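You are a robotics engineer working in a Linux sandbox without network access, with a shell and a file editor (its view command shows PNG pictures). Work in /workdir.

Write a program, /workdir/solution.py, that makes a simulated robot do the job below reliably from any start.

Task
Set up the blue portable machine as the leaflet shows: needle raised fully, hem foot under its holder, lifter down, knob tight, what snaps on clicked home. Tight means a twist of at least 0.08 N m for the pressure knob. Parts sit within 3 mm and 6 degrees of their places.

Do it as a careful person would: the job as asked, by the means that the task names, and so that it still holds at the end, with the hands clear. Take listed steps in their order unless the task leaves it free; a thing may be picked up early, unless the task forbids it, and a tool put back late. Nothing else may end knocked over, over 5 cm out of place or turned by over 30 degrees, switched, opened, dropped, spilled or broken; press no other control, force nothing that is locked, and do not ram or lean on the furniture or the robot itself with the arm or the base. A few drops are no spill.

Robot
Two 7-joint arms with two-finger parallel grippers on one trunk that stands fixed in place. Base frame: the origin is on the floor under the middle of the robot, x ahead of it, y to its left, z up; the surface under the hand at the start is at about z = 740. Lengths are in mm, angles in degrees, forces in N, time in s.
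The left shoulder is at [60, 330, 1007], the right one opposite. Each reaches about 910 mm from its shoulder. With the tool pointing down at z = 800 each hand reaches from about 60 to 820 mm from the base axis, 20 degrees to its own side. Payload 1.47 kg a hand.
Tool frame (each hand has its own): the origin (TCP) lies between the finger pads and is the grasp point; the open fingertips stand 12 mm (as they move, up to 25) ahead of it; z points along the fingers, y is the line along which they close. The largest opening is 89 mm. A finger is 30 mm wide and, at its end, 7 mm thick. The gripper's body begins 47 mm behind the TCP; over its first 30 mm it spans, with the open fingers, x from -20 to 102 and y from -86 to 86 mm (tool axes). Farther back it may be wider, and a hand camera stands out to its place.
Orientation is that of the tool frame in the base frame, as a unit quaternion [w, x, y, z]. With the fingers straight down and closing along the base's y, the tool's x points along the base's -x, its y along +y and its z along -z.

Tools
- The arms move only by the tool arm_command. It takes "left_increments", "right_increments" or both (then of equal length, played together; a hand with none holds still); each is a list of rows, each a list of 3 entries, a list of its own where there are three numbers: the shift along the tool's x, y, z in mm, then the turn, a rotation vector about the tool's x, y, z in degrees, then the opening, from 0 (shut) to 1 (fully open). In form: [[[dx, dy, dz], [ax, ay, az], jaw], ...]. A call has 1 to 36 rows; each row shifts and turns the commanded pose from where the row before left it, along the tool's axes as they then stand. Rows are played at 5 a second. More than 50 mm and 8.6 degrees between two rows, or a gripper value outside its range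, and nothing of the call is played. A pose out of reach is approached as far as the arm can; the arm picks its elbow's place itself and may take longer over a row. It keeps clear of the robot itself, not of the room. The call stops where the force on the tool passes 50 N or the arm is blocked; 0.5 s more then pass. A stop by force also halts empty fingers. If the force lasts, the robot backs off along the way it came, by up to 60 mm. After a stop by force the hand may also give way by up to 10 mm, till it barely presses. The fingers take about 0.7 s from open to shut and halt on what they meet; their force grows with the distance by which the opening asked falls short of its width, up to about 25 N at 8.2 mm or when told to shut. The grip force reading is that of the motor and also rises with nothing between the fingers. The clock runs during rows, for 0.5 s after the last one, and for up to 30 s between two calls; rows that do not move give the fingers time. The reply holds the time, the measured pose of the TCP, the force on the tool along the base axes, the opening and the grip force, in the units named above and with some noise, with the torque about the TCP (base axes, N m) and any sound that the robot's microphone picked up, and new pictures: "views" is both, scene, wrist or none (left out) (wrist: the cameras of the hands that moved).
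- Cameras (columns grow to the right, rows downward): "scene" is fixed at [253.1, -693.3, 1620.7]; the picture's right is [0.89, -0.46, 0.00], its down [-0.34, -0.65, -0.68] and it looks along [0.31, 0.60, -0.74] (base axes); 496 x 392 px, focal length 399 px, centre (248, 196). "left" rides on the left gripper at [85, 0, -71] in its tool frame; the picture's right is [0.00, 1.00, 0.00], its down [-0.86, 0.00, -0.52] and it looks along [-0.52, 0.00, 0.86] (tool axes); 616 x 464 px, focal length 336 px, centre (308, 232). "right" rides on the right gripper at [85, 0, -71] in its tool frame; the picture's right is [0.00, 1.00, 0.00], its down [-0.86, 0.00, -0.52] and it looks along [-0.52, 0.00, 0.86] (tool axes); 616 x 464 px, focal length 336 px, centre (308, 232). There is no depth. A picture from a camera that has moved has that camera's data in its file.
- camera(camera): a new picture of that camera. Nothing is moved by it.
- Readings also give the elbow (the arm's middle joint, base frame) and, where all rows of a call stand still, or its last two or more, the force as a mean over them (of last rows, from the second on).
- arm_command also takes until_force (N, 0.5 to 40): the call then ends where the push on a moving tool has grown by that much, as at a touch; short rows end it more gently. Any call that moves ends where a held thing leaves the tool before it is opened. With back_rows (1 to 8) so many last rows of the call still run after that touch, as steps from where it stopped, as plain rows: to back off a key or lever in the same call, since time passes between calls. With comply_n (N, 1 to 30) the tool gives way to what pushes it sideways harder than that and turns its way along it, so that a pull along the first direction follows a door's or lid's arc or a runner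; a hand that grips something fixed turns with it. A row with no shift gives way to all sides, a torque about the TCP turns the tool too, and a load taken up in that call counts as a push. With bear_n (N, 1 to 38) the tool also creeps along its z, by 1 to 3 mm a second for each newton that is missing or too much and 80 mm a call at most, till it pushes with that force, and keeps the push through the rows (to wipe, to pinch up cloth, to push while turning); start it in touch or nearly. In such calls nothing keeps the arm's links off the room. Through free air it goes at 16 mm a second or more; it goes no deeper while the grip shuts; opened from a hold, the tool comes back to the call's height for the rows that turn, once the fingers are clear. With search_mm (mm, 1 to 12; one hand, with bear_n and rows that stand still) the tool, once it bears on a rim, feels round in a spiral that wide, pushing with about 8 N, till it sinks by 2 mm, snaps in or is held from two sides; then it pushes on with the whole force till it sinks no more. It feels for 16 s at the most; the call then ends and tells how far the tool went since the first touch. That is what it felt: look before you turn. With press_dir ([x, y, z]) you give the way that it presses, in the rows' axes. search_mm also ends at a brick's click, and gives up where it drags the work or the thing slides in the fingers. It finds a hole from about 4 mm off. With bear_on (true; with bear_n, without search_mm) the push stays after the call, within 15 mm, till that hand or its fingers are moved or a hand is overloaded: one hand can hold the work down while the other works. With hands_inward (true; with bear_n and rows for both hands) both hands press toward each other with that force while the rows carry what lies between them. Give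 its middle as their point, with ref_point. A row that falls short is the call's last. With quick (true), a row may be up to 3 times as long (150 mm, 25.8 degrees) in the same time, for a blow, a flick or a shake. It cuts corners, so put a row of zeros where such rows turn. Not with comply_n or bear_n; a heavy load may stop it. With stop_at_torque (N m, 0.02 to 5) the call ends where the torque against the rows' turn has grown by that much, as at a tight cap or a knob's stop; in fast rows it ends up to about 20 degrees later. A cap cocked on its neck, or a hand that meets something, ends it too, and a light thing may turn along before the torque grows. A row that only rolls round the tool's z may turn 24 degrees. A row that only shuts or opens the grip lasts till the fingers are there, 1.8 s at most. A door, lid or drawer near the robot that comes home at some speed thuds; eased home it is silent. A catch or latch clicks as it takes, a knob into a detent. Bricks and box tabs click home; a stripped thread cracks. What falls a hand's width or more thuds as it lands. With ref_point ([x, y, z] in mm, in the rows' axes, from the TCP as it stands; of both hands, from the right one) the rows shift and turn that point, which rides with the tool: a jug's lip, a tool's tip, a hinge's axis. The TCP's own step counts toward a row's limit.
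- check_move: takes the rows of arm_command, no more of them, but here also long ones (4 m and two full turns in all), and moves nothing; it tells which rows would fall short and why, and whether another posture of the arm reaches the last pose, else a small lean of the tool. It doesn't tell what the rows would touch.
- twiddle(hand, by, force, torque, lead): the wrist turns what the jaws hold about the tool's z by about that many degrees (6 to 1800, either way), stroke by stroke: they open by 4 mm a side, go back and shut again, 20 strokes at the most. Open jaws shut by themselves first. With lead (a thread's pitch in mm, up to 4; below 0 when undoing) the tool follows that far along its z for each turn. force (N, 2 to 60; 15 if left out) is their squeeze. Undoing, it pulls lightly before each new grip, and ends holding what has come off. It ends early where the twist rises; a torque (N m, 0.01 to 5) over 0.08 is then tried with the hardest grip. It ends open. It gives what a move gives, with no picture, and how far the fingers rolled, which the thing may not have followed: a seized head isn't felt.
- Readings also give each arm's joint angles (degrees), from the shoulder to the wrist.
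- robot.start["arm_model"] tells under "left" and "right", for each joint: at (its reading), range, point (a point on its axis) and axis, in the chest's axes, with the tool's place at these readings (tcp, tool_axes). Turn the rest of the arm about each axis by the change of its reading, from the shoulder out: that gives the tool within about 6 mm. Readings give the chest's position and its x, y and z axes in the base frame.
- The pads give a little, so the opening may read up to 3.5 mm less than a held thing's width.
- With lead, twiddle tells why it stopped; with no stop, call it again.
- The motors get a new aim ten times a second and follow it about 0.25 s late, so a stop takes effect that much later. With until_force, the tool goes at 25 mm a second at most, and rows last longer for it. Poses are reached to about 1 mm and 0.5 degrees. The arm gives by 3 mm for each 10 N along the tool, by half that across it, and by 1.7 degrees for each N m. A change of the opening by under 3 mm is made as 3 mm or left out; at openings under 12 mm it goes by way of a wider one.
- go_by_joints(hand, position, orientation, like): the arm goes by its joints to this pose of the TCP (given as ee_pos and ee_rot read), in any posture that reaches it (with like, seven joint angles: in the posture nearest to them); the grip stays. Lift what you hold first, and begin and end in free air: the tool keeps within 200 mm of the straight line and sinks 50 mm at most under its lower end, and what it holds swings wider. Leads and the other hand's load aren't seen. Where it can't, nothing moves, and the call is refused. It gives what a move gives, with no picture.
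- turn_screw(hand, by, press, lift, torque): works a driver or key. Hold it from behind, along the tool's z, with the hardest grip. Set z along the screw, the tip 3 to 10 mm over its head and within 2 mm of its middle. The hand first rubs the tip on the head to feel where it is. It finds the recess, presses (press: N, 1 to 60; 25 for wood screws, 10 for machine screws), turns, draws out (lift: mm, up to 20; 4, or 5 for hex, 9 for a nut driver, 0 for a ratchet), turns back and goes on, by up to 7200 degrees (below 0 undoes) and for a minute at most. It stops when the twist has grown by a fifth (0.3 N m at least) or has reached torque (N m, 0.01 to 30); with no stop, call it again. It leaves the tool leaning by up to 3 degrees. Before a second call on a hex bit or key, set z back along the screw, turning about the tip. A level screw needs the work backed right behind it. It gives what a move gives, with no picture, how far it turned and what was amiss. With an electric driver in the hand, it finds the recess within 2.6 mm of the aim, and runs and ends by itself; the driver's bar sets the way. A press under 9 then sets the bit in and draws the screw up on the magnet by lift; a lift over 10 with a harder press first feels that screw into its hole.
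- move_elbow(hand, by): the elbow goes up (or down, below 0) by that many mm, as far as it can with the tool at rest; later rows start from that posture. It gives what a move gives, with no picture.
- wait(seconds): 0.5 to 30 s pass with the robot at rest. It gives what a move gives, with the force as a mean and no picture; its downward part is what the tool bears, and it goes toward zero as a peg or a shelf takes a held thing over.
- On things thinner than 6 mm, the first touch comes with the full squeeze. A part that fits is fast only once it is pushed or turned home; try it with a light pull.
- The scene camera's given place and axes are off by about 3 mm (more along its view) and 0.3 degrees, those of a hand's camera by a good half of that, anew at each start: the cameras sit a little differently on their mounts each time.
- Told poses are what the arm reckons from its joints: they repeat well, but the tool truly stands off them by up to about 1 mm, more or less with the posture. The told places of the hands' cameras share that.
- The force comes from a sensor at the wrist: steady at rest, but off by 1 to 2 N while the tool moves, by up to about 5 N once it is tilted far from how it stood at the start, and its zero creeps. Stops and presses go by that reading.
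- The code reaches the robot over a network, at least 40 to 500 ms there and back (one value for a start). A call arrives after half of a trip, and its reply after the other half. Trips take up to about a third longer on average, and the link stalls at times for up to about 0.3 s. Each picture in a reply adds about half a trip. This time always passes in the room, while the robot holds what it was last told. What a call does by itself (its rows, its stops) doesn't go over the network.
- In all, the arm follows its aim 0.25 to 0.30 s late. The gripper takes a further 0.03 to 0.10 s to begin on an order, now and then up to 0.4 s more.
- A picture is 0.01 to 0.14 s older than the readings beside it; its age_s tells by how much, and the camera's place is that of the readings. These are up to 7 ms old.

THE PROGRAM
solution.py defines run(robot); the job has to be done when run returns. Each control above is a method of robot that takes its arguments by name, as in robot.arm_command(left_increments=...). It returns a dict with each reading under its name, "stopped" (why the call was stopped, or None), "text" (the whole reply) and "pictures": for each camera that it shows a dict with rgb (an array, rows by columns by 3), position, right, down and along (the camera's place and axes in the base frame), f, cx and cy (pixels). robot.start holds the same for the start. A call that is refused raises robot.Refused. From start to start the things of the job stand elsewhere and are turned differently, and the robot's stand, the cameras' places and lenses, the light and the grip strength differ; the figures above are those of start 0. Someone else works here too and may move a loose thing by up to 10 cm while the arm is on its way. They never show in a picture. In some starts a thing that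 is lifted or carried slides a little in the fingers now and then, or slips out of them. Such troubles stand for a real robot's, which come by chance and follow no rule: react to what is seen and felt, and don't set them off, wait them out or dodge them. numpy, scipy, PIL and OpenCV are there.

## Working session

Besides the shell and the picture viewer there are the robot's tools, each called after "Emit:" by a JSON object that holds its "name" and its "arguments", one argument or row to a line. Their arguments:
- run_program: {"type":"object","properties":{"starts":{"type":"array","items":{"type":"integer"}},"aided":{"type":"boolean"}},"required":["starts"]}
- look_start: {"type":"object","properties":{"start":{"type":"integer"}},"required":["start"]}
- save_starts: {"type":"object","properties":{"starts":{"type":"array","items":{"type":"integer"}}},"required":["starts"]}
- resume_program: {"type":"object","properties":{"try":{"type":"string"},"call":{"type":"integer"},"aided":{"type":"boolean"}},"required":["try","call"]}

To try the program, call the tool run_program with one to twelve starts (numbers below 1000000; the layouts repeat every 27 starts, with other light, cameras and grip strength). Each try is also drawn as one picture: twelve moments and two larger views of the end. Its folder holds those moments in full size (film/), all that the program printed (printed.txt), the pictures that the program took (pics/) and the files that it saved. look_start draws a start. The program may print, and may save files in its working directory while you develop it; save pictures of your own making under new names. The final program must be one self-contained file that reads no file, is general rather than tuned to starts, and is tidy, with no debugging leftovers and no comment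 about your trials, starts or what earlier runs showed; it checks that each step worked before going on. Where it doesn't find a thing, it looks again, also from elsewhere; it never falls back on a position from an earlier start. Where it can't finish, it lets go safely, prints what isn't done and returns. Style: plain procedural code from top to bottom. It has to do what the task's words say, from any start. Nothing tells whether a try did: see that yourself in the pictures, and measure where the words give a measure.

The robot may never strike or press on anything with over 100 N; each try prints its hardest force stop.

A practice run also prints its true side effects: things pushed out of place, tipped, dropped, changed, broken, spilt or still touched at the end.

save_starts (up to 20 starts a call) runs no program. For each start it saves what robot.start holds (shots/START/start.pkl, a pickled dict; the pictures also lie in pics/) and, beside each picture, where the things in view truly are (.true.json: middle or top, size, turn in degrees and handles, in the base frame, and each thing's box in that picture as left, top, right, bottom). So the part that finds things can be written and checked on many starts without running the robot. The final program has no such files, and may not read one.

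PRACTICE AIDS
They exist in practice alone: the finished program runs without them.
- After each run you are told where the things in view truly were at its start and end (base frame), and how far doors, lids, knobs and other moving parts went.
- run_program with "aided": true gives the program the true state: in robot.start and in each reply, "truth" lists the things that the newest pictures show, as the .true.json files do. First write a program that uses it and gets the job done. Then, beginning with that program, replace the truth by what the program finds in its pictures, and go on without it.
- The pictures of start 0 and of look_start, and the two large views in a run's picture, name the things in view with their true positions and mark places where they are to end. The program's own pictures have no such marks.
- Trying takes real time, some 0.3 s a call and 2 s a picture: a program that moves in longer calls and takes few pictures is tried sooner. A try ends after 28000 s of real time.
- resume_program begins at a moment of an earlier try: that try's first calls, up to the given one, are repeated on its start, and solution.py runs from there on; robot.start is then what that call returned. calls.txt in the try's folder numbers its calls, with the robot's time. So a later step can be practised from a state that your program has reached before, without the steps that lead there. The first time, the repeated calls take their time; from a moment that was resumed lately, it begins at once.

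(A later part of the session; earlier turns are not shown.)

```bash
cd /workdir; cat src/e_world.py src/g_parts.py src/j_grip.py; cat x11.py; cat dev.py
```

```text
# ---------------------------------------------------------------- the machine and the room
# The machine's frame has its origin on the table under the middle of the bobbin pit, x to the back, y to the left.
# DECKS are the heights at which a loose part may lie, the table's and the machine's, with their bounds.

BED, TOP = 62.0, 237.0
STUD, WINDER = vec(56.4, 3.5, 238.8), vec(50.5, -221, 238.5)
SOCKETS = {'left': vec(56.6, -118.5, 247), 'right': vec(56.6, -172.7, 247)}
WHEEL, LIFTER = vec(55, -285, 186), vec(64, -64, 150)
BODY = [(19, 92.5, -40, 39, 120, TOP), (19, 92.5, -256, 39, 163, TOP), (8, 92.5, -262, -173, 0, 163), (24, 86, -290, -256, 155, 217),
        (-33, 97, -262, 43, 0, BED), (-37, 101, -270, 102, 0, 12), (-17, 64, -76, -52, 145, 155), (42, 64, -8, 12, 70, 120)]
DECKS = {0: (-900, 900, -900, 900), 12: (-37, 101, 43, 102), BED: (-33, 97, -262, 100), TOP: (19, 92.5, -256, 39)}
WALLS = [(-900, 800, 552, 900, 0, 1500), (400, 800, -900, 900, 0, 1500)]
LEAFLET = pose((182, 0, 0), turn(Y, 35)), (0, 150, 118, 560, 0, 310)

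TOP_LINES = np.vstack([line((x, -225, TOP), (x, 15, TOP), 40) for x in (18.8, 92.3)])
STUD_EDGES = arc(STUD, 8.8, 30)
WINDER_EDGES = arc(WINDER, 8.15, 28)
SOCKET_EDGES = {side: np.vstack([arc(p, 9, 30), arc(p, 3, 14)]) for side, p in SOCKETS.items()}
RECESS_EDGES = rectangle(-24.6, 24.6, -36.8, 36.8, BED, 2.5)
RING_EDGES = np.vstack([arc(vec(0, 0, 44.3), r, 44) for r in (20.7, 16.8)])
PLATE_EDGES = np.vstack([rectangle(26.4, 76, -32, 32, BED), rectangle(43.2, 45.2, -3.5, 3.5, BED, 1.2)]
                        + [rectangle(33.8, 61.2, s * 4.7, s * 7.05, BED, 2) for s in (1, -1)])
RAIL_EDGES = np.vstack([line((x, 48, z), (x, 93, z), 16) for x, z in ((54.4, 11.8), (54.4, 15.5), (56.2, 18), (71.8, 18))]
                       + [line((57, 93.9, 18), (71, 93.9, 18), 6), line((-15, 101.4, 11.8), (85, 101.4, 11.8), 30)])
MARKS = np.vstack([TOP_LINES, STUD_EDGES, WINDER_EDGES, *SOCKET_EDGES.values(), RECESS_EDGES, RING_EDGES, PLATE_EDGES, RAIL_EDGES])


def obstacles(but=None):
    """The room as blocks; the table and the trays come first."""
    M = S['machine']
    if M is None:
        return [block(np.eye(4), 250, 1500, -1500, 1500, 0, 1020), block(np.eye(4), -500, 1500, 560, 900, 0, 2000)]
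    blocks = [block(M, -900, 800, -900, 900, -200, 0)] + [block(pose(p), -70, 70, -70, 70, 0, 10) for p in S['trays']]
    blocks += [block(pose(S['room'][:3, 3]), *wall) for wall in WALLS]
    studs = [(x - 9, x + 9, y - 9, y + 9, TOP, z) for (x, y, _), z in zip([STUD, WINDER, *SOCKETS.values()], (254, 256, 247, 247))]
    blocks += [block(M, *b) for b in BODY + studs] + [block(M @ LEAFLET[0], *LEAFLET[1])]
    things = [(t['kind'], t['T']) for t in S['things'] if t is not but] + [(kind, M @ T) for kind, T in S['fitted'] + S['placed']]
    for kind, T in things:
        blocks += [block(T, *box) for box in PARTS[kind]['boxes']]
    return blocks


# ---------------------------------------------------------------- what the parts look like
# Each part's frame lies on its underside, turned as the machine's frame when the part is in its place.
# edges: what shows from above; level: the height of the main ones; drums: (radius, from, to) of round bodies;
# patches: points on and around the part with the colours that they may have; size: half length, half width, height;
# stands: the heights over the table at which the part may stand in its tray.

COLOURS = dict(white=(0.07, -0.13, 0.65, 0.17, 0.17, 0.55), pale=(0.09, -0.15, 0.5, 0.17, 0.19, 0.6),
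               grey=(0.05, -0.09, -0.25, 0.13, 0.15, 0.65), dark=(0.08, -0.14, -0.8, 0.22, 0.22, 0.9),
               dim=(0, -0.1, -1.2, 0.8, 0.8, 1.7), metal=(0.08, -0.12, 0.4, 0.25, 0.28, 1.1),
               green=(-0.6, -0.58, -0.5, 0.35, 0.3, 0.8), mint=(-0.36, -0.15, -0.3, 0.28, 0.15, 1.1),
               blue=(-0.27, 0.14, 0.0, 0.24, 0.16, 1.0), wood=(0.3, -0.41, -0.3, 0.16, 0.18, 1.0),
               red=(1.1, -0.1, -0.5, 0.6, 0.4, 1.3), yellow=(0.3, -1.3, -0.3, 0.3, 0.65, 1.3))


def ring(r, z):
    return arc(vec(0, 0, z), r, int(12 + 2.4 * r))


def round_part(rims, drums, patches, tray, stands=(4,)):
    size = np.max(drums, 0)[[0, 0, 2]]
    patches = [(ring(r, z), colour) for r, z, colour in patches] + [(ring(size[0] + 6, 0), tray + ' wood')]
    return dict(edges=np.vstack([ring(*rim) for rim in rims]), level=rims[0][1], drums=drums, patches=patches,
                size=size, boxes=[(-r, r, -r, r, low, high) for r, low, high in drums], stands=stands, yaws=[0])


def flat_part(edges, level, patches, boxes, stands, yaws):
    return dict(edges=np.vstack(edges), level=level, drums=[], patches=patches,
                size=np.max(boxes, 0)[1::2], boxes=boxes, stands=stands, yaws=yaws)


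RIB = -22.9
FOOT_OUTLINE = [(17.6, 7.9), (0, 8.2), (-5.2, 7.9), (-10.1, 6.5), (-12.5, 4.8), (-12.4, 1.4), (-17.6, 1.4), (-17.7, -2.6),
                (-11, -2.8), (-3.4, -3.6), (-1.2, -6.4), (17.6, -6.6)]
PARTS = {
    'case': round_part([(16.15, 13), (12.25, 13)], [(16.15, 0, 13)], [(14, 13, 'dark')], 'mint'),
    'bobbin': round_part([(10.3, 11.5), (2.85, 11.5)], [(10.3, 0, 11.5)], [(6.8, 11.5, 'white'), (0.6, 11.5, 'dim')], 'mint'),
    'knob': round_part([(11, 16), (12.85, 13.8)], [(12.85, 0, 13.8), (11, 0, 16)], [(8, 16, 'metal'), (1, 16, 'metal')], 'mint'),
    'post': round_part([(7.9, 13), (2.55, 74.3)], [(7.9, 10, 13), (2.9, 0, 74)],
                       [(5.5, 13, 'pale'), (0.5, 45, 'pale grey'), (0.5, 73, 'pale')], 'grey', (7,)),
    'felt': round_part([(14.9, 5), (3.3, 5)], [(14.9, 0, 5)], [(10, 5, 'green')], 'grey', (12, 4)),
    'reel': round_part([(15, 42), (4.3, 42)], [(15, 0, 42)], [(12, 42, 'white'), (7, 42, 'white')], 'grey'),
    'cap': round_part([(15.6, 4), (6.9, 14), (3, 14)], [(15.6, 0, 4), (6.9, 0, 14)], [(12, 4, 'dark'), (5, 14, 'dark')], 'grey'),
    'foot': flat_part(
        [outline([(x, y, 1.2) for x, y in FOOT_OUTLINE], 1.2), line((19, -6.3, 2.6), (19, 7.7, 2.6), 12), rectangle(-3.2, -1.1, -3.3, 3.4, 1.2, 1)], 1.2,
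        [(rectangle(2, 15, -3, 6, 2), 'metal'), (line((-5, -1, 2), (-15, -0.5, 2)), 'metal')]
        + [(line(a, b), 'mint wood') for a, b in (((-18, 13, 0), (22, 13, 0)), ((-18, -11, 0), (22, -11, 0)), ((24, -8, 2), (24, 10, 2)))],
        [(-18, 19, -6.6, 8, 0, 5)], (16, 4), range(0, 360, 8)),
    'cover': flat_part(
        [rectangle(-24.3, 24.3, -36.5, 36.5, z) for z in (3, 0)] + [rectangle(-12.6, 12.6, RIB - 2.6, RIB + 2.6, 12, 2)], 3,
        [(rectangle(-19, 19, -12, 31, 3), 'grey'), (rectangle(-20, 20, -33, -14, 3), 'grey')]
        + [(side, 'mint wood') for side in np.array_split(rectangle(-30, 30, -42, 42, 2), 4)],
        [(-24.3, 24.3, -36.5, 36.5, 0, 3), (-12.6, 12.6, RIB - 2.6, RIB + 2.6, 3, 12)], (0,), range(0, 180, 6)),
    'extension': flat_part(
        [line((-64.4, -28.3, 49.3), (64.4, -28.3, 49.3), 36), line((-45.4, 28.3, 49.3), (45.4, 28.3, 49.3), 26)]
        + [line((x, -28.3, 49.3), (x, 9.3, 49.3), 12) for x in (-64.4, 64.4)]
        + [arc(vec(x, 9.3, 49.3), 19, 9, a, a + 90) for x, a in ((45.4, 0), (-45.4, 90))], 49.3,
        [(rectangle(-55, 55, -20, 18, 50, 8), 'white'), (rectangle(-30, 30, -5, 5, 50, 8), 'white'),
         (rectangle(-80, 80, -44, 44, 25, 8), 'mint wood')],
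        [(-65, 65, -28.5, 28.5, 0, 50)], (0,), range(0, 180, 4)),
}
PARTS['post']['held'] = dict(edges=np.vstack([ring(2.55, 74.3), arc(13 * Z, 7.9, 140), arc(13 * Z, 2.5, 20)]), drums=[(2.2, 13, 74)])
ROUND = [kind for kind in PARTS if PARTS[kind]['drums']]


# ---------------------------------------------------------------- taking things up

def corner_at(point, R, width):
    """The tool's pose, with these axes, that has the lower corners of the fingers on both sides of a point."""
    return pose(point - R @ vec(-15, 0, tip_depth(width)), R)


def hold(width, height, lean, x=0.0, y=0.0, yaw=0, skews=(0,), cost=0):
    """A grip in a part's frame, with the fingers' lower corner at this height on both sides of (x, y).

    The jaws may come askew by the given angles, and turn the part as they shut."""
    corner = vec(-0.5 - 15 * max(0, 1 - lean / 25), 0, height)
    G = flat(x, y, 0, yaw) @ corner_at(corner, aim(0, lean), width)
    return dict(G=G, width=width, height=height, centre=vec(x, y, 0), skews=skews, cost=cost)


def grip_way(kind, P, grip):
    """The poses from which a part at P is looked at, looked at again and gripped."""
    T, height = P @ grip['G'], PARTS[kind]['size'][2]
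    above = shifted(T, (height - grip['height'] + 12) * Z)
    first = view_pose(P[:3, 3] + height * Z - 20 * ahead(T), 160 + radius(kind), T[:3, :3])
    return [shifted(first, max(0, above[2, 3] + 10 - first[2, 3]) * Z), above, T]


def grip_options(thing, hand, grip, cost):
    kind, P, options = thing['kind'], thing['T'], []
    straight = bearing(hand, P[:3, 3]) - yaw_of(P)
    for skew in straight + np.arange(-105, 106, 15) if kind in ROUND else grip['skews']:
        first, above, T = grip_way(kind, swung(P, at(P, grip['centre']), Z, skew), grip)
        awkward = 0.4 * abs(skew - straight) if kind in ROUND else 3 * abs(skew)
        width = min(WIDEST, grip['width'] + 12 + (kind not in ROUND) * 0.5 * abs(skew))
        for start, gape, more in ((first, WIDEST, 0), (shifted(above, 45 * Z), WIDEST, 120), (first, max(width, 46), 140)):
            options.append(dict(hand=hand, way=[start, above, T], width=width, cost=cost + grip['cost'] + awkward + more,
                                thing=thing, grip=grip, skew=skew, gape=gape))
    return options


def holding(hand):
    held = S[hand]['held']
    if held and not held['width'] - 4.5 < S[hand]['width'] < held['width'] + 4:
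        S[hand]['held'] = None
        S['lost'] = at(inv(S['machine']), here(hand)[:3, 3])
    return bool(S[hand]['held'])


def over_ground(hand, T):
    """T, where the fingertips are meant to be a millimetre over the ground, with its height put right by touching that."""
    if feel(hand, shifted(here(hand), (T[2, 3] - 3.5 - here(hand)[2, 3]) * Z), 3, step=1.5):
        return shifted(T, (here(hand)[2, 3] + 1 - T[2, 3]) * Z)
    return T


def take(step, plan):
    """From the plan's first pose, look at the thing, grip it and lift it."""
    hand, thing, grip, kind = plan['hand'], plan['thing'], plan['grip'], step['kind']
    first, deck = look(hand), thing['deck']
    seen = [t for t in notice(first, [kind], thing['T'][:3, 3], 130, deck) if t['kind'] == kind and apart(t['T'], thing['T']) < 12]
    if not seen:
        S['things'] = [t for t in S['things'] if t is not thing]
        raise Trouble('the %s is not where it was seen' % step['name'])
    if thread_of(seen[0]) != step.get('thread', thread_of(seen[0])):
        raise Trouble('this %s has other thread' % kind)
    P = seen[0]['T'] = locate([first], kind, seen[0]['T'], deck)[0]
    if kind in ROUND:
        P = flat(*P[:3, 3], yaw_of(thing['T']))
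    elif abs(wrap(yaw_of(P) - yaw_of(thing['T']))) > 12 or P[:3, 2] @ thing['T'][:3, 2] < 0.99:
        raise Trouble('the %s lies otherwise than it seemed' % step['name'])
    skew = plan['skew'] and plan['skew'] + wrap(yaw_of(thing['T']) - yaw_of(P))
    S[hand]['jaw'] = plan['width']
    go(hand, grip_way(kind, swung(P, at(P, grip['centre']), Z, skew), grip)[1], rest=2)
    second = look(hand)
    Q = locate([first, second], kind, P, deck)[0]
    if fit_part([in_the_open(second, deck)], PARTS[kind], Q, [0.1] * 6, (1.5,))[1] < 0.3:
        raise Trouble('the %s does not stay where it was seen' % step['name'])
    Q = swung(Q, at(Q, grip['centre']), Z, skew)
    too_low = TABLE + (deck or 4 * (Q[2, 3] > TABLE + 2)) + 1 - Q[2, 3] - grip['height']
    T = shifted(Q @ grip['G'], max(0, too_low) * Z)
    G, above = inv(Q) @ T, shifted(T, (here(hand)[2, 3] - T[2, 3]) * Z)
    go(hand, above)
    if feel(hand, T, 6, step=5) and here(hand)[2, 3] > T[2, 3] + 2:
        go(hand, above)
        raise Trouble('the fingers met something on their way to the %s' % step['name'])
    settle(hand, over_ground(hand, T) if kind == 'foot' and too_low > -1 else T)
    if jaws(hand, 0) > 11 and kind == 'foot':
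        G = shifted(G, 0.22 * (S[hand]['width'] - 11) * Y)
    S[hand]['held'] = dict(kind=kind, G=G, first=G, width=grip['width'], grip=grip, thing=seen[0], tried=False)
    if not holding(hand):
        jaws(hand, plan['width'])
        go(hand, above)
        raise Trouble('the jaws did not shut on the %s' % step['name'])
    S['things'] = [t for t in S['things'] if t is not seen[0]]
    go(hand, above, step=5)
    go(hand, plan['way'][0] if deck else shifted(T, max(45, above[2, 3] - T[2, 3]) * Z), step=12)


def slip_of(P, Q):
    """How far a part that was gripped at P has gone ahead or aside, has sunk and has tipped when it is at Q."""
    D = inv(P) @ Q
    return vec(np.linalg.norm(D[:2, 3]), abs(D[2, 3]), np.degrees(np.arccos(min(D[2, 2], 1))))


def slid_fits(pic, shape, P, pinch, spread):
    """Fits of a held part that may have slid far from P, or tipped about the pinch; sinking straight is likeliest."""
    grid = np.array([(a, z, tilt) for tilt in range(-24, 25, 2) for a in np.arange(-6, 6.1, 0.5) for z in range(-20, 4, 2)])
    tipped = {tilt: swung(P, at(P, pinch), pic['tool'][:3, 1], tilt) for tilt in set(grid[:, 2])}
    guesses = [shifted(tipped[tilt], a * ahead(pic['tool']) + z * Z) for a, z, tilt in grid]
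    edges = edges_seen(shape, P, pic)
    support = edge_support(pic, np.array([placed(G, edges) for G in guesses]), 1.2)
    tops = [np.argsort(np.abs(grid) @ doubt - support)[:n] for doubt, n in (((1, 0, 1), 3), ((0.005, 0, 1), 3), ((0.005, 0, 0.002), 8))]
    return [fit_part([pic], shape, guesses[k], spread, (3, 2, 1.5)) for k in np.unique(np.concatenate(tops))]


def measure_held(hand, pic):
    """Find how the part truly sits in the fingers, where it may have slid or tipped; gives the picture with the part masked."""
    if not holding(hand):
        raise Trouble('the part has left the fingers')
    held = S[hand]['held']
    kind, bare = held['kind'], dict(pic, hidden=0 * pic['hidden'])
    first, last = (pic['tool'] @ inv(held[G]) for G in ('first', 'G'))
    shape = {**PARTS[kind], **PARTS[kind].get('held', {})}
    points = at(first, shape['edges'][:, :3])
    x, y, _ = at(inv(pic['tool']), points).T
    shape['edges'] = shape['edges'][shows(pic, points) | (x > 17) | (np.abs(y) < S[hand]['width'] / 2 - 0.7)]
    aside, roll, twist = dict(foot=(0.01, 0.4, 0.01), cover=(0.8, 1.5, 1.5), extension=(0.8, 0.4, 1.5)).get(kind, (0.8, 0.4, 0.01))
    fits = [fit_part([bare], shape, P, (1.5, aside, 0.8, roll, 0.4, twist), (5, 3, 2, 1.5)) for P in (first, last)]
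    if fits[0][1] < 0.7 and kind != 'foot':
        pinch = held['grip']['centre'] + (held['grip']['height'] + 8) * Z
        fits += slid_fits(bare, shape, first, pinch, (0.4, aside, 2, roll, 0.3, twist))
    Q, share = max(fits, key=lambda fit: fit[1] - min(np.minimum(slip_of(first, fit[0]) * 0.03, 0.12).sum(), 0.27))
    if share > 0.4:
        held['G'] = inv(Q) @ pic['tool']
    return masked(pic, pic['tool'] @ inv(held['G']), shape['boxes'])


def sunk(held):
    """How far the held part seems to have slid down since it was gripped."""
    return max(0, held['G'][2, 3] - held['first'][2, 3])


def let_go(hand, rise):
    jaws(hand, S[hand]['held']['width'] + 7)
    S[hand]['held'] = None
    lift(hand, rise, step=8)


def bare_spots(pic, reach):
    """Places in front of the machine where the picture shows nothing but table within reach."""
    pic = in_the_open(pic)
    disc = np.vstack([ring(r, 0)[:, :3] for r in np.arange(5, reach + 1, 8)])
    spots = [at(S['machine'], (x, y, 0)) for x in range(-100, -260, -30) for y in range(-240, 280, 40)]
    return [p for p in spots if shows(pic, p + disc).mean() > 0.9 and coloured(pic, p + disc, 'wood') > 0.8
            and np.mean(likeness(sample(pic['tone'], project(pic, p + disc)), 'wood')[shows(pic, p + disc)] < 0.2) < 0.01]


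def set_down(hand, regrips=()):
    """Put the held part on the bare table, so that it can be taken with one of the regrips (hand and grip) if any are given."""
    held = S[hand]['held']
    kind, options = held['kind'], []
    lean = np.degrees(np.arccos(-held['G'][2, 2]))

    def askew(arm, T):
        return abs(wrap(np.degrees(np.arctan2(*ahead(T)[1::-1])) - bearing(arm, T[:3, 3])))

    def test(option):
        thing = dict(kind=kind, T=option['P'])
        plan = choose([o for arm, grip in regrips for o in grip_options(thing, arm, grip, 0)])
        return not regrips or (plan is not None and plan['cost'] < 250)

    for y in (30, -150, 200):
        pic = look_at(at(S['machine'], (-170 - 3 * (lean - 31), y, 0)), 380, (lean,), (hand,))
        for spot in bare_spots(measure_held(hand, pic), radius(kind) + 22):
            for P in [flat(*spot, yaw) for yaw in range(0, 360, 20)]:
                T = P @ held['G']
                costs = [askew(arm, P @ grip['G']) * (kind not in ROUND) + 0.3 * abs(np.linalg.norm((spot - SHOULDER[arm])[:2]) - 520)
                         for arm, grip in regrips]
                if askew(hand, T) < 110 or lean < 20:
                    options.append(dict(hand=hand, way=[shifted(T, 40 * Z), T], width=held['width'] + 7, cost=1.5 * min(costs, default=0), P=P, test=test))
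        if choose(options):
            break
    plan = begin_at(options, 'a bare place on the table')
    measure_held(hand, look(hand))
    T = plan['P'] @ held['G']
    go(hand, shifted(T, 22 * Z))
    feel(hand, shifted(T, -(sunk(held) + 3) * Z), 4)
    P = here(hand) @ inv(held['G'])
    let_go(hand, PARTS[kind]['size'][2] + 15)
    S['things'].append({**held['thing'], 'deck': 0, 'T': flat(*P[:2, 3], TABLE, yaw_of(P))})


def fetch(step):
    """Take the step's part in a grip with which it can be put in place, and give the hand that has it.

    It goes by way of the table if it cannot be gripped so where it lies, or if it did not go in as it is held."""
    onward = {}
    for hand in HANDS:
        for k, grip in enumerate(step['holds']):
            plan = choose(seat_options(step, hand, grip), False)
            onward[hand, k] = 0.5 * plan['cost'] if plan else None
    final = [(hand, step['holds'][k]) for (hand, k), cost in onward.items() if cost is not None]
    if not final:
        survey(-120, 0, 250)
        raise Trouble('the way to the place of the %s is not clear' % step['name'])
    for _ in range(4):
        for hand in filter(holding, HANDS):
            held = S[hand]['held']
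            if step['topples'] or (not held['tried'] and any(hand == arm and held['grip'] is grip for arm, grip in final)):
                held['tried'] = True
                return hand
            set_down(hand, final)
        options = []
        for thing in seek(step):
            doubt = 150 * max(0, 0.8 - thing['score'])
            for (hand, k), cost in onward.items():
                options += grip_options(thing, hand, step['holds'][k], doubt + ((NEVER if step['topples'] else 400) if cost is None else cost))
            for hand in HANDS:
                for grip in step['other_holds']:
                    options += grip_options(thing, hand, grip, doubt + 400)
        take(step, begin_at(options, 'the ' + step['name']))
    raise Trouble('the %s cannot be gripped as it has to be' % step['name'])

OFFS = [(0, 2.0, 0), (0, -2.0, 0), (0, 2.7, 0), (-3.0, 0, 0), (0, -1.0, 8), (0, -2.8, 0)]
STARTS = {1: 0, 2: 1, 10: 2, 4: 3, 6: 4, 18: 5}
_reach_under = reach_under
def reach_under(hand, T):
    seat = S['machine'] @ flat(46.2, 0, BED); x, y, a = DEV['off']
    _reach_under(hand, seat @ flat(x, y, 0, a) @ inv(seat) @ T)
def set_straight(step):
    hand, pic = look_at_seat(step)
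    find_marks(masked(pic, S['machine'] @ step['seat'], [(-24, 24, -11, 11, 0, 5)]), step['seat'][:3, 3], 0.25)
    print('asked', DEV['off'], 'seen', six(foot_offset(pic, S['machine'] @ step['seat'])))
def run(robot):
    global TRIES
    TRIES = 1
    DEV['off'] = OFFS[STARTS[start_id(robot)]]
    only(robot, ['raise_needle', 'hem foot', 'lower_lifter'], (0,))
    _print('clicks', S['clicks'])

# ---- development only
import time, pickle, traceback, base64
np.set_printoptions(precision=1, suppress=True, linewidth=200)
KEYS = {(359, 157, 1155): 0, (352, 172, 1133): 1, (380, 92, 1154): 2, (392, 246, 1094): 3, (366, 140, 1112): 4, (383, 87, 1076): 5, (373, 118, 1132): 6, (415, 205, 1081): 7, (337, 201, 1166): 8, (340, 195, 1162): 9, (363, 147, 1155): 10, (372, 122, 1126): 11, (361, 152, 1139): 12, (332, 208, 1182): 13, (362, 147, 1136): 14, (444, 336, 1121): 15, (362, 150, 1138): 16, (346, 184, 1172): 17, (370, 128, 1103): 18, (349, 176, 1119): 19}
DEV = dict(n=-1, pic=-1, h='left', log=open('log.txt', 'w'), clock=0, fit=None)
_print = print
def log(*a):
    _print(*a, file=DEV['log'], flush=True)
def print(*a):
    _print(*a); log('!!', *a)
def start_id(robot):
    p = np.array(robot.start['left_ee_pos'])
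    return next((n for k, n in KEYS.items() if np.abs(p - k).max() < 2), None)
_note = note
def note(reply):
    r = _note(reply)
    DEV['n'] += 1; DEV['clock'] = reply['clock']
    extra = [l for l in reply['text'].split('\n') if not l.startswith(('left_', 'right_', 'left joints', 'right joints', 'clock', 'chest', 'It is shown', 'truth', 'stops so far'))]
    h = DEV['h']
    if DEV['n']:
        log('  #%d t%.0f %s' % (DEV['n'], reply['clock'], h[0]), S[h]['T'][:3, 3], 'F', S[h]['force'], 'tz %.2f' % (S[h]['torque'] @ S[h]['T'][:3, 2]), 'w', S[h]['width'], DEV.pop('what', ''), ' | '.join(extra).replace('; the commanded pose is now the measured one', '')[:300])
    return r
_play = play
def play(hand, rows, **o):
    DEV['h'] = hand; DEV['what'] = ' '.join('%s=%s' % (k, v) for k, v in o.items() if k != 'press_dir')
    return _play(hand, rows, **o)
_travel = travel
def travel(hand, goal):
    DEV['h'] = hand; DEV['what'] = 'travel'
    if type(S['robot']).__name__ != 'Spy':
        rb = S['robot']; g = rb.go_by_joints
        class Spy:
            spied = True
            def __getattr__(self, k): return getattr(rb, k)
            def go_by_joints(self, **k):
                q0 = S[k['hand']]['joints']
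                try: r = g(**k)
                except rb.Refused as e:
                    log('   refused', q0.round().tolist(), np.round(k['like']).tolist(), str(e)[:300]); raise
                q = np.array(r[k['hand'] + '_joint angles'])
                if np.abs(q - k['like']).max() > 6: log('   OTHER POSTURE', q0.round().tolist(), np.round(k['like']).tolist(), q.round().tolist())
                return r
        S['robot'] = Spy()
    r = _travel(hand, goal)
    if not r: log('travel refused')
    return r
_look = look
def look(h):
    p = _look(h); DEV['n'] += 1; DEV['pic'] += 1; p['n'] = DEV['pic']
    log('  #%d P%d picture %s w %.1f' % (DEV['n'], p['n'], h, S[h]['width']))
    return p
_fit_edges = fit_edges
def fit_edges(pics, models, *a, **k):
    x, share = _fit_edges(pics, models, *a, **k)
    DEV['fit'] = pics, models(x), share
    DEV['fits'] = DEV.get('fits', [])[-20:] + [DEV['fit']]
    return x, share
def overlay(tag):
    pics, models, share = DEV['fit']
    pic = pics[-1]; uv = project(pic, models[-1][:, :3]); ok = shows(pic, models[-1][:, :3])
    if not ok.any(): ok[:] = True
    r = np.clip(np.ptp(uv[ok], axis=0).max() / 2 + 15, 50, 260); s = 200 / r; o = (uv[ok].max(0) + uv[ok].min(0)) / 2 - r
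    im = cv2.warpAffine(pic['rgb'][:, :, ::-1], np.array([[s, 0, -o[0] * s], [0, s, -o[1] * s]]), (400, 400), flags=cv2.INTER_CUBIC)
    im = np.clip(255 * (im / 255 * 1.1) ** 0.8, 0, 255).astype(np.uint8)
    for p, k in zip(np.clip((uv - o) * s, -999, 999), ok):
        cv2.circle(im, (int(p[0] * 8), int(p[1] * 8)), 7, (0, 255, 0) if k else (0, 0, 255), -1, cv2.LINE_AA, 3)
    cv2.putText(im, '%d %s %.2f' % (pic.get('n', -1), tag, share), (3, 14), 0, 0.5, (0, 255, 255), 1)
    cv2.imwrite('dbg_%03d_%s.jpg' % (pic.get('n', -1), tag), im)
    return share
def six(T):
    return np.r_[T[:3, 3], rotvec(T[:3, :3])]
def wrapped(f, after):
    def g(*a, **k):
        t = time.process_time()
        try: r = f(*a, **k)
        except Trouble as e:
            after(e, time.process_time() - t, *a); raise
        after(r, time.process_time() - t, *a)
        return r
    return g
def bad(r): return isinstance(r, Trouble)
calibrate = wrapped(calibrate, lambda r, t, h: (log('mount', h, S[h]['mount'].tolist()), log('cast', h, S[h]['cast'].tolist())))
find_machine = wrapped(find_machine, lambda r, t: bad(r) or log('machine', [*map(float, S['machine'][:3, 3].round(2)), round(float(yaw_of(S['machine'])), 2)]))
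notice = wrapped(notice, lambda r, t, *a: log('notice %.1fs' % t, ' '.join('%s(%d,%d,%d|%d %.2f%s)' % (v['kind'], *v['T'][:3, 3], yaw_of(v['T']), v['score'], ' ' + (thread_of(v) or '') if v['kind'] in ('bobbin', 'reel') else '') for v in r)))
locate = wrapped(locate, lambda r, t, pics, kind, *a: log('locate', kind, six(r[0]), '%.2f' % r[1], overlay('loc') and ''))
find_marks = wrapped(find_marks, lambda r, t, *a: log('marks', r if bad(r) else r[0], '%.2f' % overlay('marks'), 'M', S['machine'][:3, 3], '%.2f' % yaw_of(S['machine'])))
begin_at = wrapped(begin_at, lambda r, t, o, what, *a: log('begin_at', what, '%.1fs' % t, r if bad(r) else (r['hand'], 'cost %d' % r['cost'], 'head %d lean %d' % (np.degrees(np.arctan2(*ahead(r['way'][-1])[1::-1])), np.degrees(np.arccos(np.clip(-r['way'][-1][2, 2], -1, 1)))), S[r['hand']]['joints'].round().tolist())))
_measure_held = measure_held
def measure_held(hand, pic):
    try: return _measure_held(hand, pic)
    finally:
        held = S[hand]['held']
        if held:
            P = pic['tool'] @ inv(held['G']); share = max(f[2] for f in DEV['fits'] if f[0][-1].get('n') == pic['n'])
            DEV['fit'] = [pic], [placed(P, edges_seen(PARTS[held['kind']], P, pic))], share
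            log('held moved', six(held['first'] @ inv(held['G'])), '%.2f' % overlay('held'))
height_over = wrapped(height_over, lambda r, t, *a: log('   height %.1f' % r))
gauge = wrapped(gauge, lambda r, t, h, *a: bad(r) or log('gauged %.1f' % sunk(S[h]['held'])))
press_on = wrapped(press_on, lambda r, t, *a: log('pressed', a[2]))
twist_on = wrapped(twist_on, lambda r, t, *a: log('   twist %.3f' % r))
def best_overlay(tag):
    DEV['fit'] = max([f for f in DEV['fits'] if f[0][-1].get('n') == DEV['pic']] or DEV['fits'], key=lambda f: f[2])
    return overlay(tag)
inspect = wrapped(inspect, lambda r, t, step: log('inspect', r if bad(r) else six(r[1]), '%.2f' % best_overlay('insp')))
foot_offset = wrapped(foot_offset, lambda r, t, *a: log('foot offset', r if bad(r) else six(r)))
note_fitted = wrapped(note_fitted, lambda r, t, step, Q: log('fitted' if not bad(r) else 'NOT FITTED', step['name'], six(Q), 'clicks', S['clicks']))
mark_angle = wrapped(mark_angle, lambda r, t, pic: log('mark', r))
lifter_angle = wrapped(lifter_angle, lambda r, t, pic: log('lifter', r))
_persist = persist
def persist(action, *what):
    log('=====', action.__name__, what[0]['name'] if what else '', 'call', DEV['n'], 't %.0f' % DEV['clock'], 'cpu %.0f' % time.process_time())
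    pickle.dump({k: v for k, v in S.items() if k != 'robot'}, open('state_%04d.pkl' % DEV['n'], 'wb'))
    return _persist(action, *what)
_run = run
def run(robot):
    try: _run(robot)
    except Exception: print(traceback.format_exc())
    log('===== END t %.0f cpu %.0f' % (DEV['clock'], time.process_time()))
def only(robot, names, views=(2, 1, 0)):
    steps = {s['name']: s for s in part_steps()}
    try:
        begin(robot)
        notice(find_machine(), PARTS, S['machine'][:3, 3], 450)
        for k in views: survey(*AROUND[k])
        for name in names:
            try: persist(fit, steps[name]) if name in steps else persist(globals()[name])
            except Trouble as e:
                print('Not done:', name, e); S['placed'] = []
                if any(S[h]['held'] for h in HANDS): break
        for hand in HANDS: park(hand)
    except Exception:
        print(traceback.format_exc())
    _print('\n' * 2000)

def resume(robot, state=None, **jaw):
    S.update(robot=robot, clicks=0, setbacks=0, machine=None, room=None, things=[], trays=[], fitted=[], placed=[], lost=None, sore=[])
    for hand in HANDS: S[hand] = dict(jaw=WIDEST, held=None, way=None, mount=np.zeros(6), cast=np.zeros(3))
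    if state: S.update(pickle.loads(base64.b64decode(state)))
    note(robot.start)
    for hand in HANDS: S[hand]['jaw'] = jaw.get(hand, S[hand]['width'])
```

```bash
cd /workdir; cat tmp/t16.py; cat tmp/footpics.py; cat dv.py; ls runs 2>/dev/null | tail -20; ls
```

```text
exec(open('tmp/footpics.py').read())
import sys
ims=[]
for r in sys.argv[1:]:
    L=printed(r); ls=L.split('\n')
    for i,l in enumerate(ls):
        if l.startswith('foot offset'):
            k=int(re.search(r'P(\d+) pic',ls[i-2]).group(1)); p=pic(r,k); M=machine_at(r,k+1); seat=M@flat(46.2,0,BED)
            m=re.search(r'\[(.*)\]',l); v=np.array(m.group(1).split(),float) if m else np.zeros(6)
            ims.append(show(p,[placed(seat@flat(v[0],v[1],0,v[5]),PARTS['foot']['edges'])[::3]],ctr=project(p,at(seat,(-2,0,0))),r=50,s=3.5,text='%s %d'%(r,k)))
sheet(ims,4)
from dv import *
import re
def footpics():
    out=[]
    for d in sorted(glob.glob('runs/0[2-9][0-9]_*')):
        if not os.path.exists(d+'/log.txt'): continue
        r='%d.%s'%(int(d[5:8]),d.split('start')[1])
        L=open(d+'/log.txt').read()
        i=L.find('fit hem foot')
        if i<0 or int(d[5:8])<25: continue
        L=L[i:]; j=L.find('=====',10); L=L[:j] if j>0 else L
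        lines=L.split('\n')
        for k,l in enumerate(lines):
            m=re.search(r'P(\d+) picture',l)
            if m:
                tag=lines[k+1].split(' ')[0]
                out.append((r,int(m.group(1)),tag,lines[k+1],lines[k+2]))
    return out
def machine_at(r,k):
    L=printed(r); L=L[:L.find(' P%d picture'%k)]
    m=re.findall(r'marks .* M \[(.*)\] (\S+)',L)[-1]
    return flat(*map(float,m[0].split()),float(m[1]))
def rect(p,P,models=(),z=1.2,hx=26,hy=13,text=''):
    xs=np.arange(hx,-hx,-0.1); ys=np.arange(hy,-hy,-0.1)
    grid=np.stack(np.broadcast_arrays(xs[:,None],ys[None,:],z),-1)
    im=sample(p['rgb'],project(p,at(P,grid)),cv2.INTER_CUBIC)[:,:,::-1]
    im=np.clip(255*(im/255.*1.3)**0.75,0,255).astype(np.uint8).copy()
    for m in models:
        for x,y,_ in at(inv(P),on_level(p,project(p,m[:,:3]),P[2,3]+z)): cv2.circle(im,(int((hy-y)*10),int((hx-x)*10)),1,(0,255,0),-1)
    cv2.putText(im,text,(2,14),0,0.5,(0,255,255),1)
    return im
def sheet(ims,n):
    while len(ims)%n: ims.append(0*ims[0])
    cv2.imwrite('tmp/o.png',np.vstack([np.hstack(ims[i:i+n]) for i in range(0,len(ims),n)]))
def allfoot(r):
    L=printed(r); i=L.find('fit hem foot'); L=L[i:]; j=L.find('=====',10); L=L[:j]
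    lines=L.split('\n'); ims=[]
    for k,l in enumerate(lines):
        m=re.search(r'#(\d+) P(\d+) picture',l)
        if not m: continue
        n=int(m.group(2)); p=pic(r,n); lean=np.degrees(np.arccos(-p['tool'][2,2]))
        if lines[k+1].startswith('held') and lean>60:
            P=p['tool']@inv(hold(11,1,lean,2)['G'])
        elif lines[k+1].startswith('foot offset'):
            P=machine_at(r,n)@flat(47,0,BED)
        else: continue
        ims.append(rect(p,P,[placed(P,PARTS['foot']['edges'])],text='%s #%s w%.1f'%(r,m.group(1),p['width'])))
    return ims
"""offline helpers"""
import json,glob,pickle,os,sys
import numpy as np,cv2
from geo import tile
def source(names=None):
    fs=sorted(glob.glob('/workdir/src/[a-y]_*.py'))
    return ''.join(open(f).read() for f in fs)
exec(compile(source(),'src','exec'))
def raw(f):
    f=f.replace('.png','').replace('.json','')
    d=json.load(open(f+'.json'));d['rgb']=cv2.imread(f+'.png')[:,:,::-1].copy();return d
def rawn(run,n,h='*'):
    return raw(glob.glob(f'/workdir/runs/{run:03d}_*/pics/{n:03d}_{h}.png')[0])
def simple(d,x=np.zeros(6)):
    u,s,vt=np.linalg.svd(np.array([d['right'],d['down'],d['along']]).T)
    return dict(rgb=d['rgb'],T=pose(d['position'],u@vt)@nudge(x),f=d['f'],centre=vec(d['cx']-.5,d['cy']-.5),soft=cv2.GaussianBlur(d['rgb'].astype(np.float32),(0,0),0.7),hidden=np.zeros(d['rgb'].shape[:2],np.uint8))
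def show(pic,models=(),ctr=None,r=50,s=6,gain=1.2,text=None):
    if isinstance(models,np.ndarray): models=[models]
    uvs=[project(pic,m[...,:3].reshape(-1,3)) for m in models]
    if r is None:
        o=np.zeros(2);size=(int(616*s),int(464*s))
    else:
        if ctr is None: ctr=(uvs[0].max(0)+uvs[0].min(0))/2
        o=np.round(ctr)-r;size=(int(2*r*s),int(2*r*s))
    im=cv2.warpAffine(pic['rgb'][:,:,::-1],np.array([[s,0,-o[0]*s],[0,s,-o[1]*s]],float),size,flags=cv2.INTER_CUBIC)
    im=np.clip(255*(im/255.*gain)**0.8,0,255).astype(np.uint8)
    for uv,col in zip(uvs,[(0,255,0),(255,0,255),(0,255,255),(255,255,0),(0,0,255)]*9):
        for p in np.clip((uv-o)*s,-9999,9999): cv2.circle(im,(int(round(p[0]*8)),int(round(p[1]*8))),8,col,-1,cv2.LINE_AA,3)
    if text: cv2.putText(im,str(text),(3,14),0,0.5,(0,255,255),1)
    return im
np.set_printoptions(precision=2,suppress=True,linewidth=160)
def rdir(run):
    if isinstance(run,str) and '.' in run: a,b=run.split('.'); return '/workdir/runs/%03d_start%d'%(int(a),int(b))
    return glob.glob('/workdir/runs/%03d_*'%int(run))[0]
def picfiles(run): return sorted([f for f in glob.glob(rdir(run)+'/pics/*.png') if not os.path.basename(f).startswith('000_')],key=lambda f:int(os.path.basename(f).split('_')[0]))
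def printed(run): return open(rdir(run)+("/log.txt" if os.path.exists(rdir(run)+"/log.txt") else "/printed.txt")).read()
def mounts(run):
    import re
    return {h:np.array(eval(v)) for h,v in re.findall(r'mount (\w+) (\[.*\])',printed(run))}
def pic(run,k):
    """k-th picture of a run, developed as the program would"""
    import re
    f=picfiles(run)[k];h='left' if 'left' in os.path.basename(f) else 'right'
    w=[float(v) for v in re.findall(r'picture \w+ w (\S+)',printed(run))]
    p=develop(raw(f),mounts(run).get(h,np.zeros(6)),cast(run,h),w[k] if k<len(w) else 88.7);p['hand']=h;p['width']=w[k] if k<len(w) else 88.7
    return p

def truthof(run,k=None):
    """all things seen (latest) up to picture k"""
    T={}
    for f in sorted(glob.glob(rdir(run)+'/truth_*.json'),key=lambda f:int(f.split('_')[-1][:-5])):
        for t in json.load(open(f)):
            if not any(np.allclose(t['centre'],u['centre'],atol=2) for u in T.get(t['name'],[])): T.setdefault(t['name'],[]).append(t)
    return T
def machine_truth(run):
    import re
    return flat(*eval(re.search(r'machine (\[.*\])',printed(run)).group(1)))

import functools
@functools.lru_cache(None)
def cast(run,h):
    import re
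    m=re.search(r'cast %s (\[.*\])'%h,printed(run))
    if m: return np.array(eval(m.group(1)))
    f=[f for f in picfiles(run) if h in os.path.basename(f)][0]
    return colour_cast(develop(raw(f),np.zeros(6),np.zeros(3),88.7))
NAMES={'bobbin case':'case','wound bobbin':'bobbin','unwound bobbin':'bobbin','pressure knob':'knob','spool post':'post','spool felt':'felt','cotton reel':'reel','spool cap':'cap','rolled hem foot':'foot','hook cover':'cover','bed extension':'extension'}
034_start19
034_start27
034_start31
034_start33
034_start34
034_start5
034_start9
035_start31
035_start33
036_start17
036_start18
036_start31
036_start33
036_start8
037_start1
037_start10
037_start18
037_start2
037_start4
037_start6
aik.py
aik_body.py
build.py
calib.py
chk.py
dev.py
dv.py
e1.py
e2.py
e3.py
fing.py
fitl.py
g4.py
geo.py
kin.py
lay.py
lg.py
lib0.py
mm.py
mont.py
mont2.py
mt.py
pics
pl.py
rs.py
runs
shots
sm.py
solution.py
src
start0
t1.py
tmp
x1.py
x10.py
x11.py
x2.py
x3.py
x4.py
x5.py
x6.py
x7.py
x8.py
x9.py
xlib.py
```

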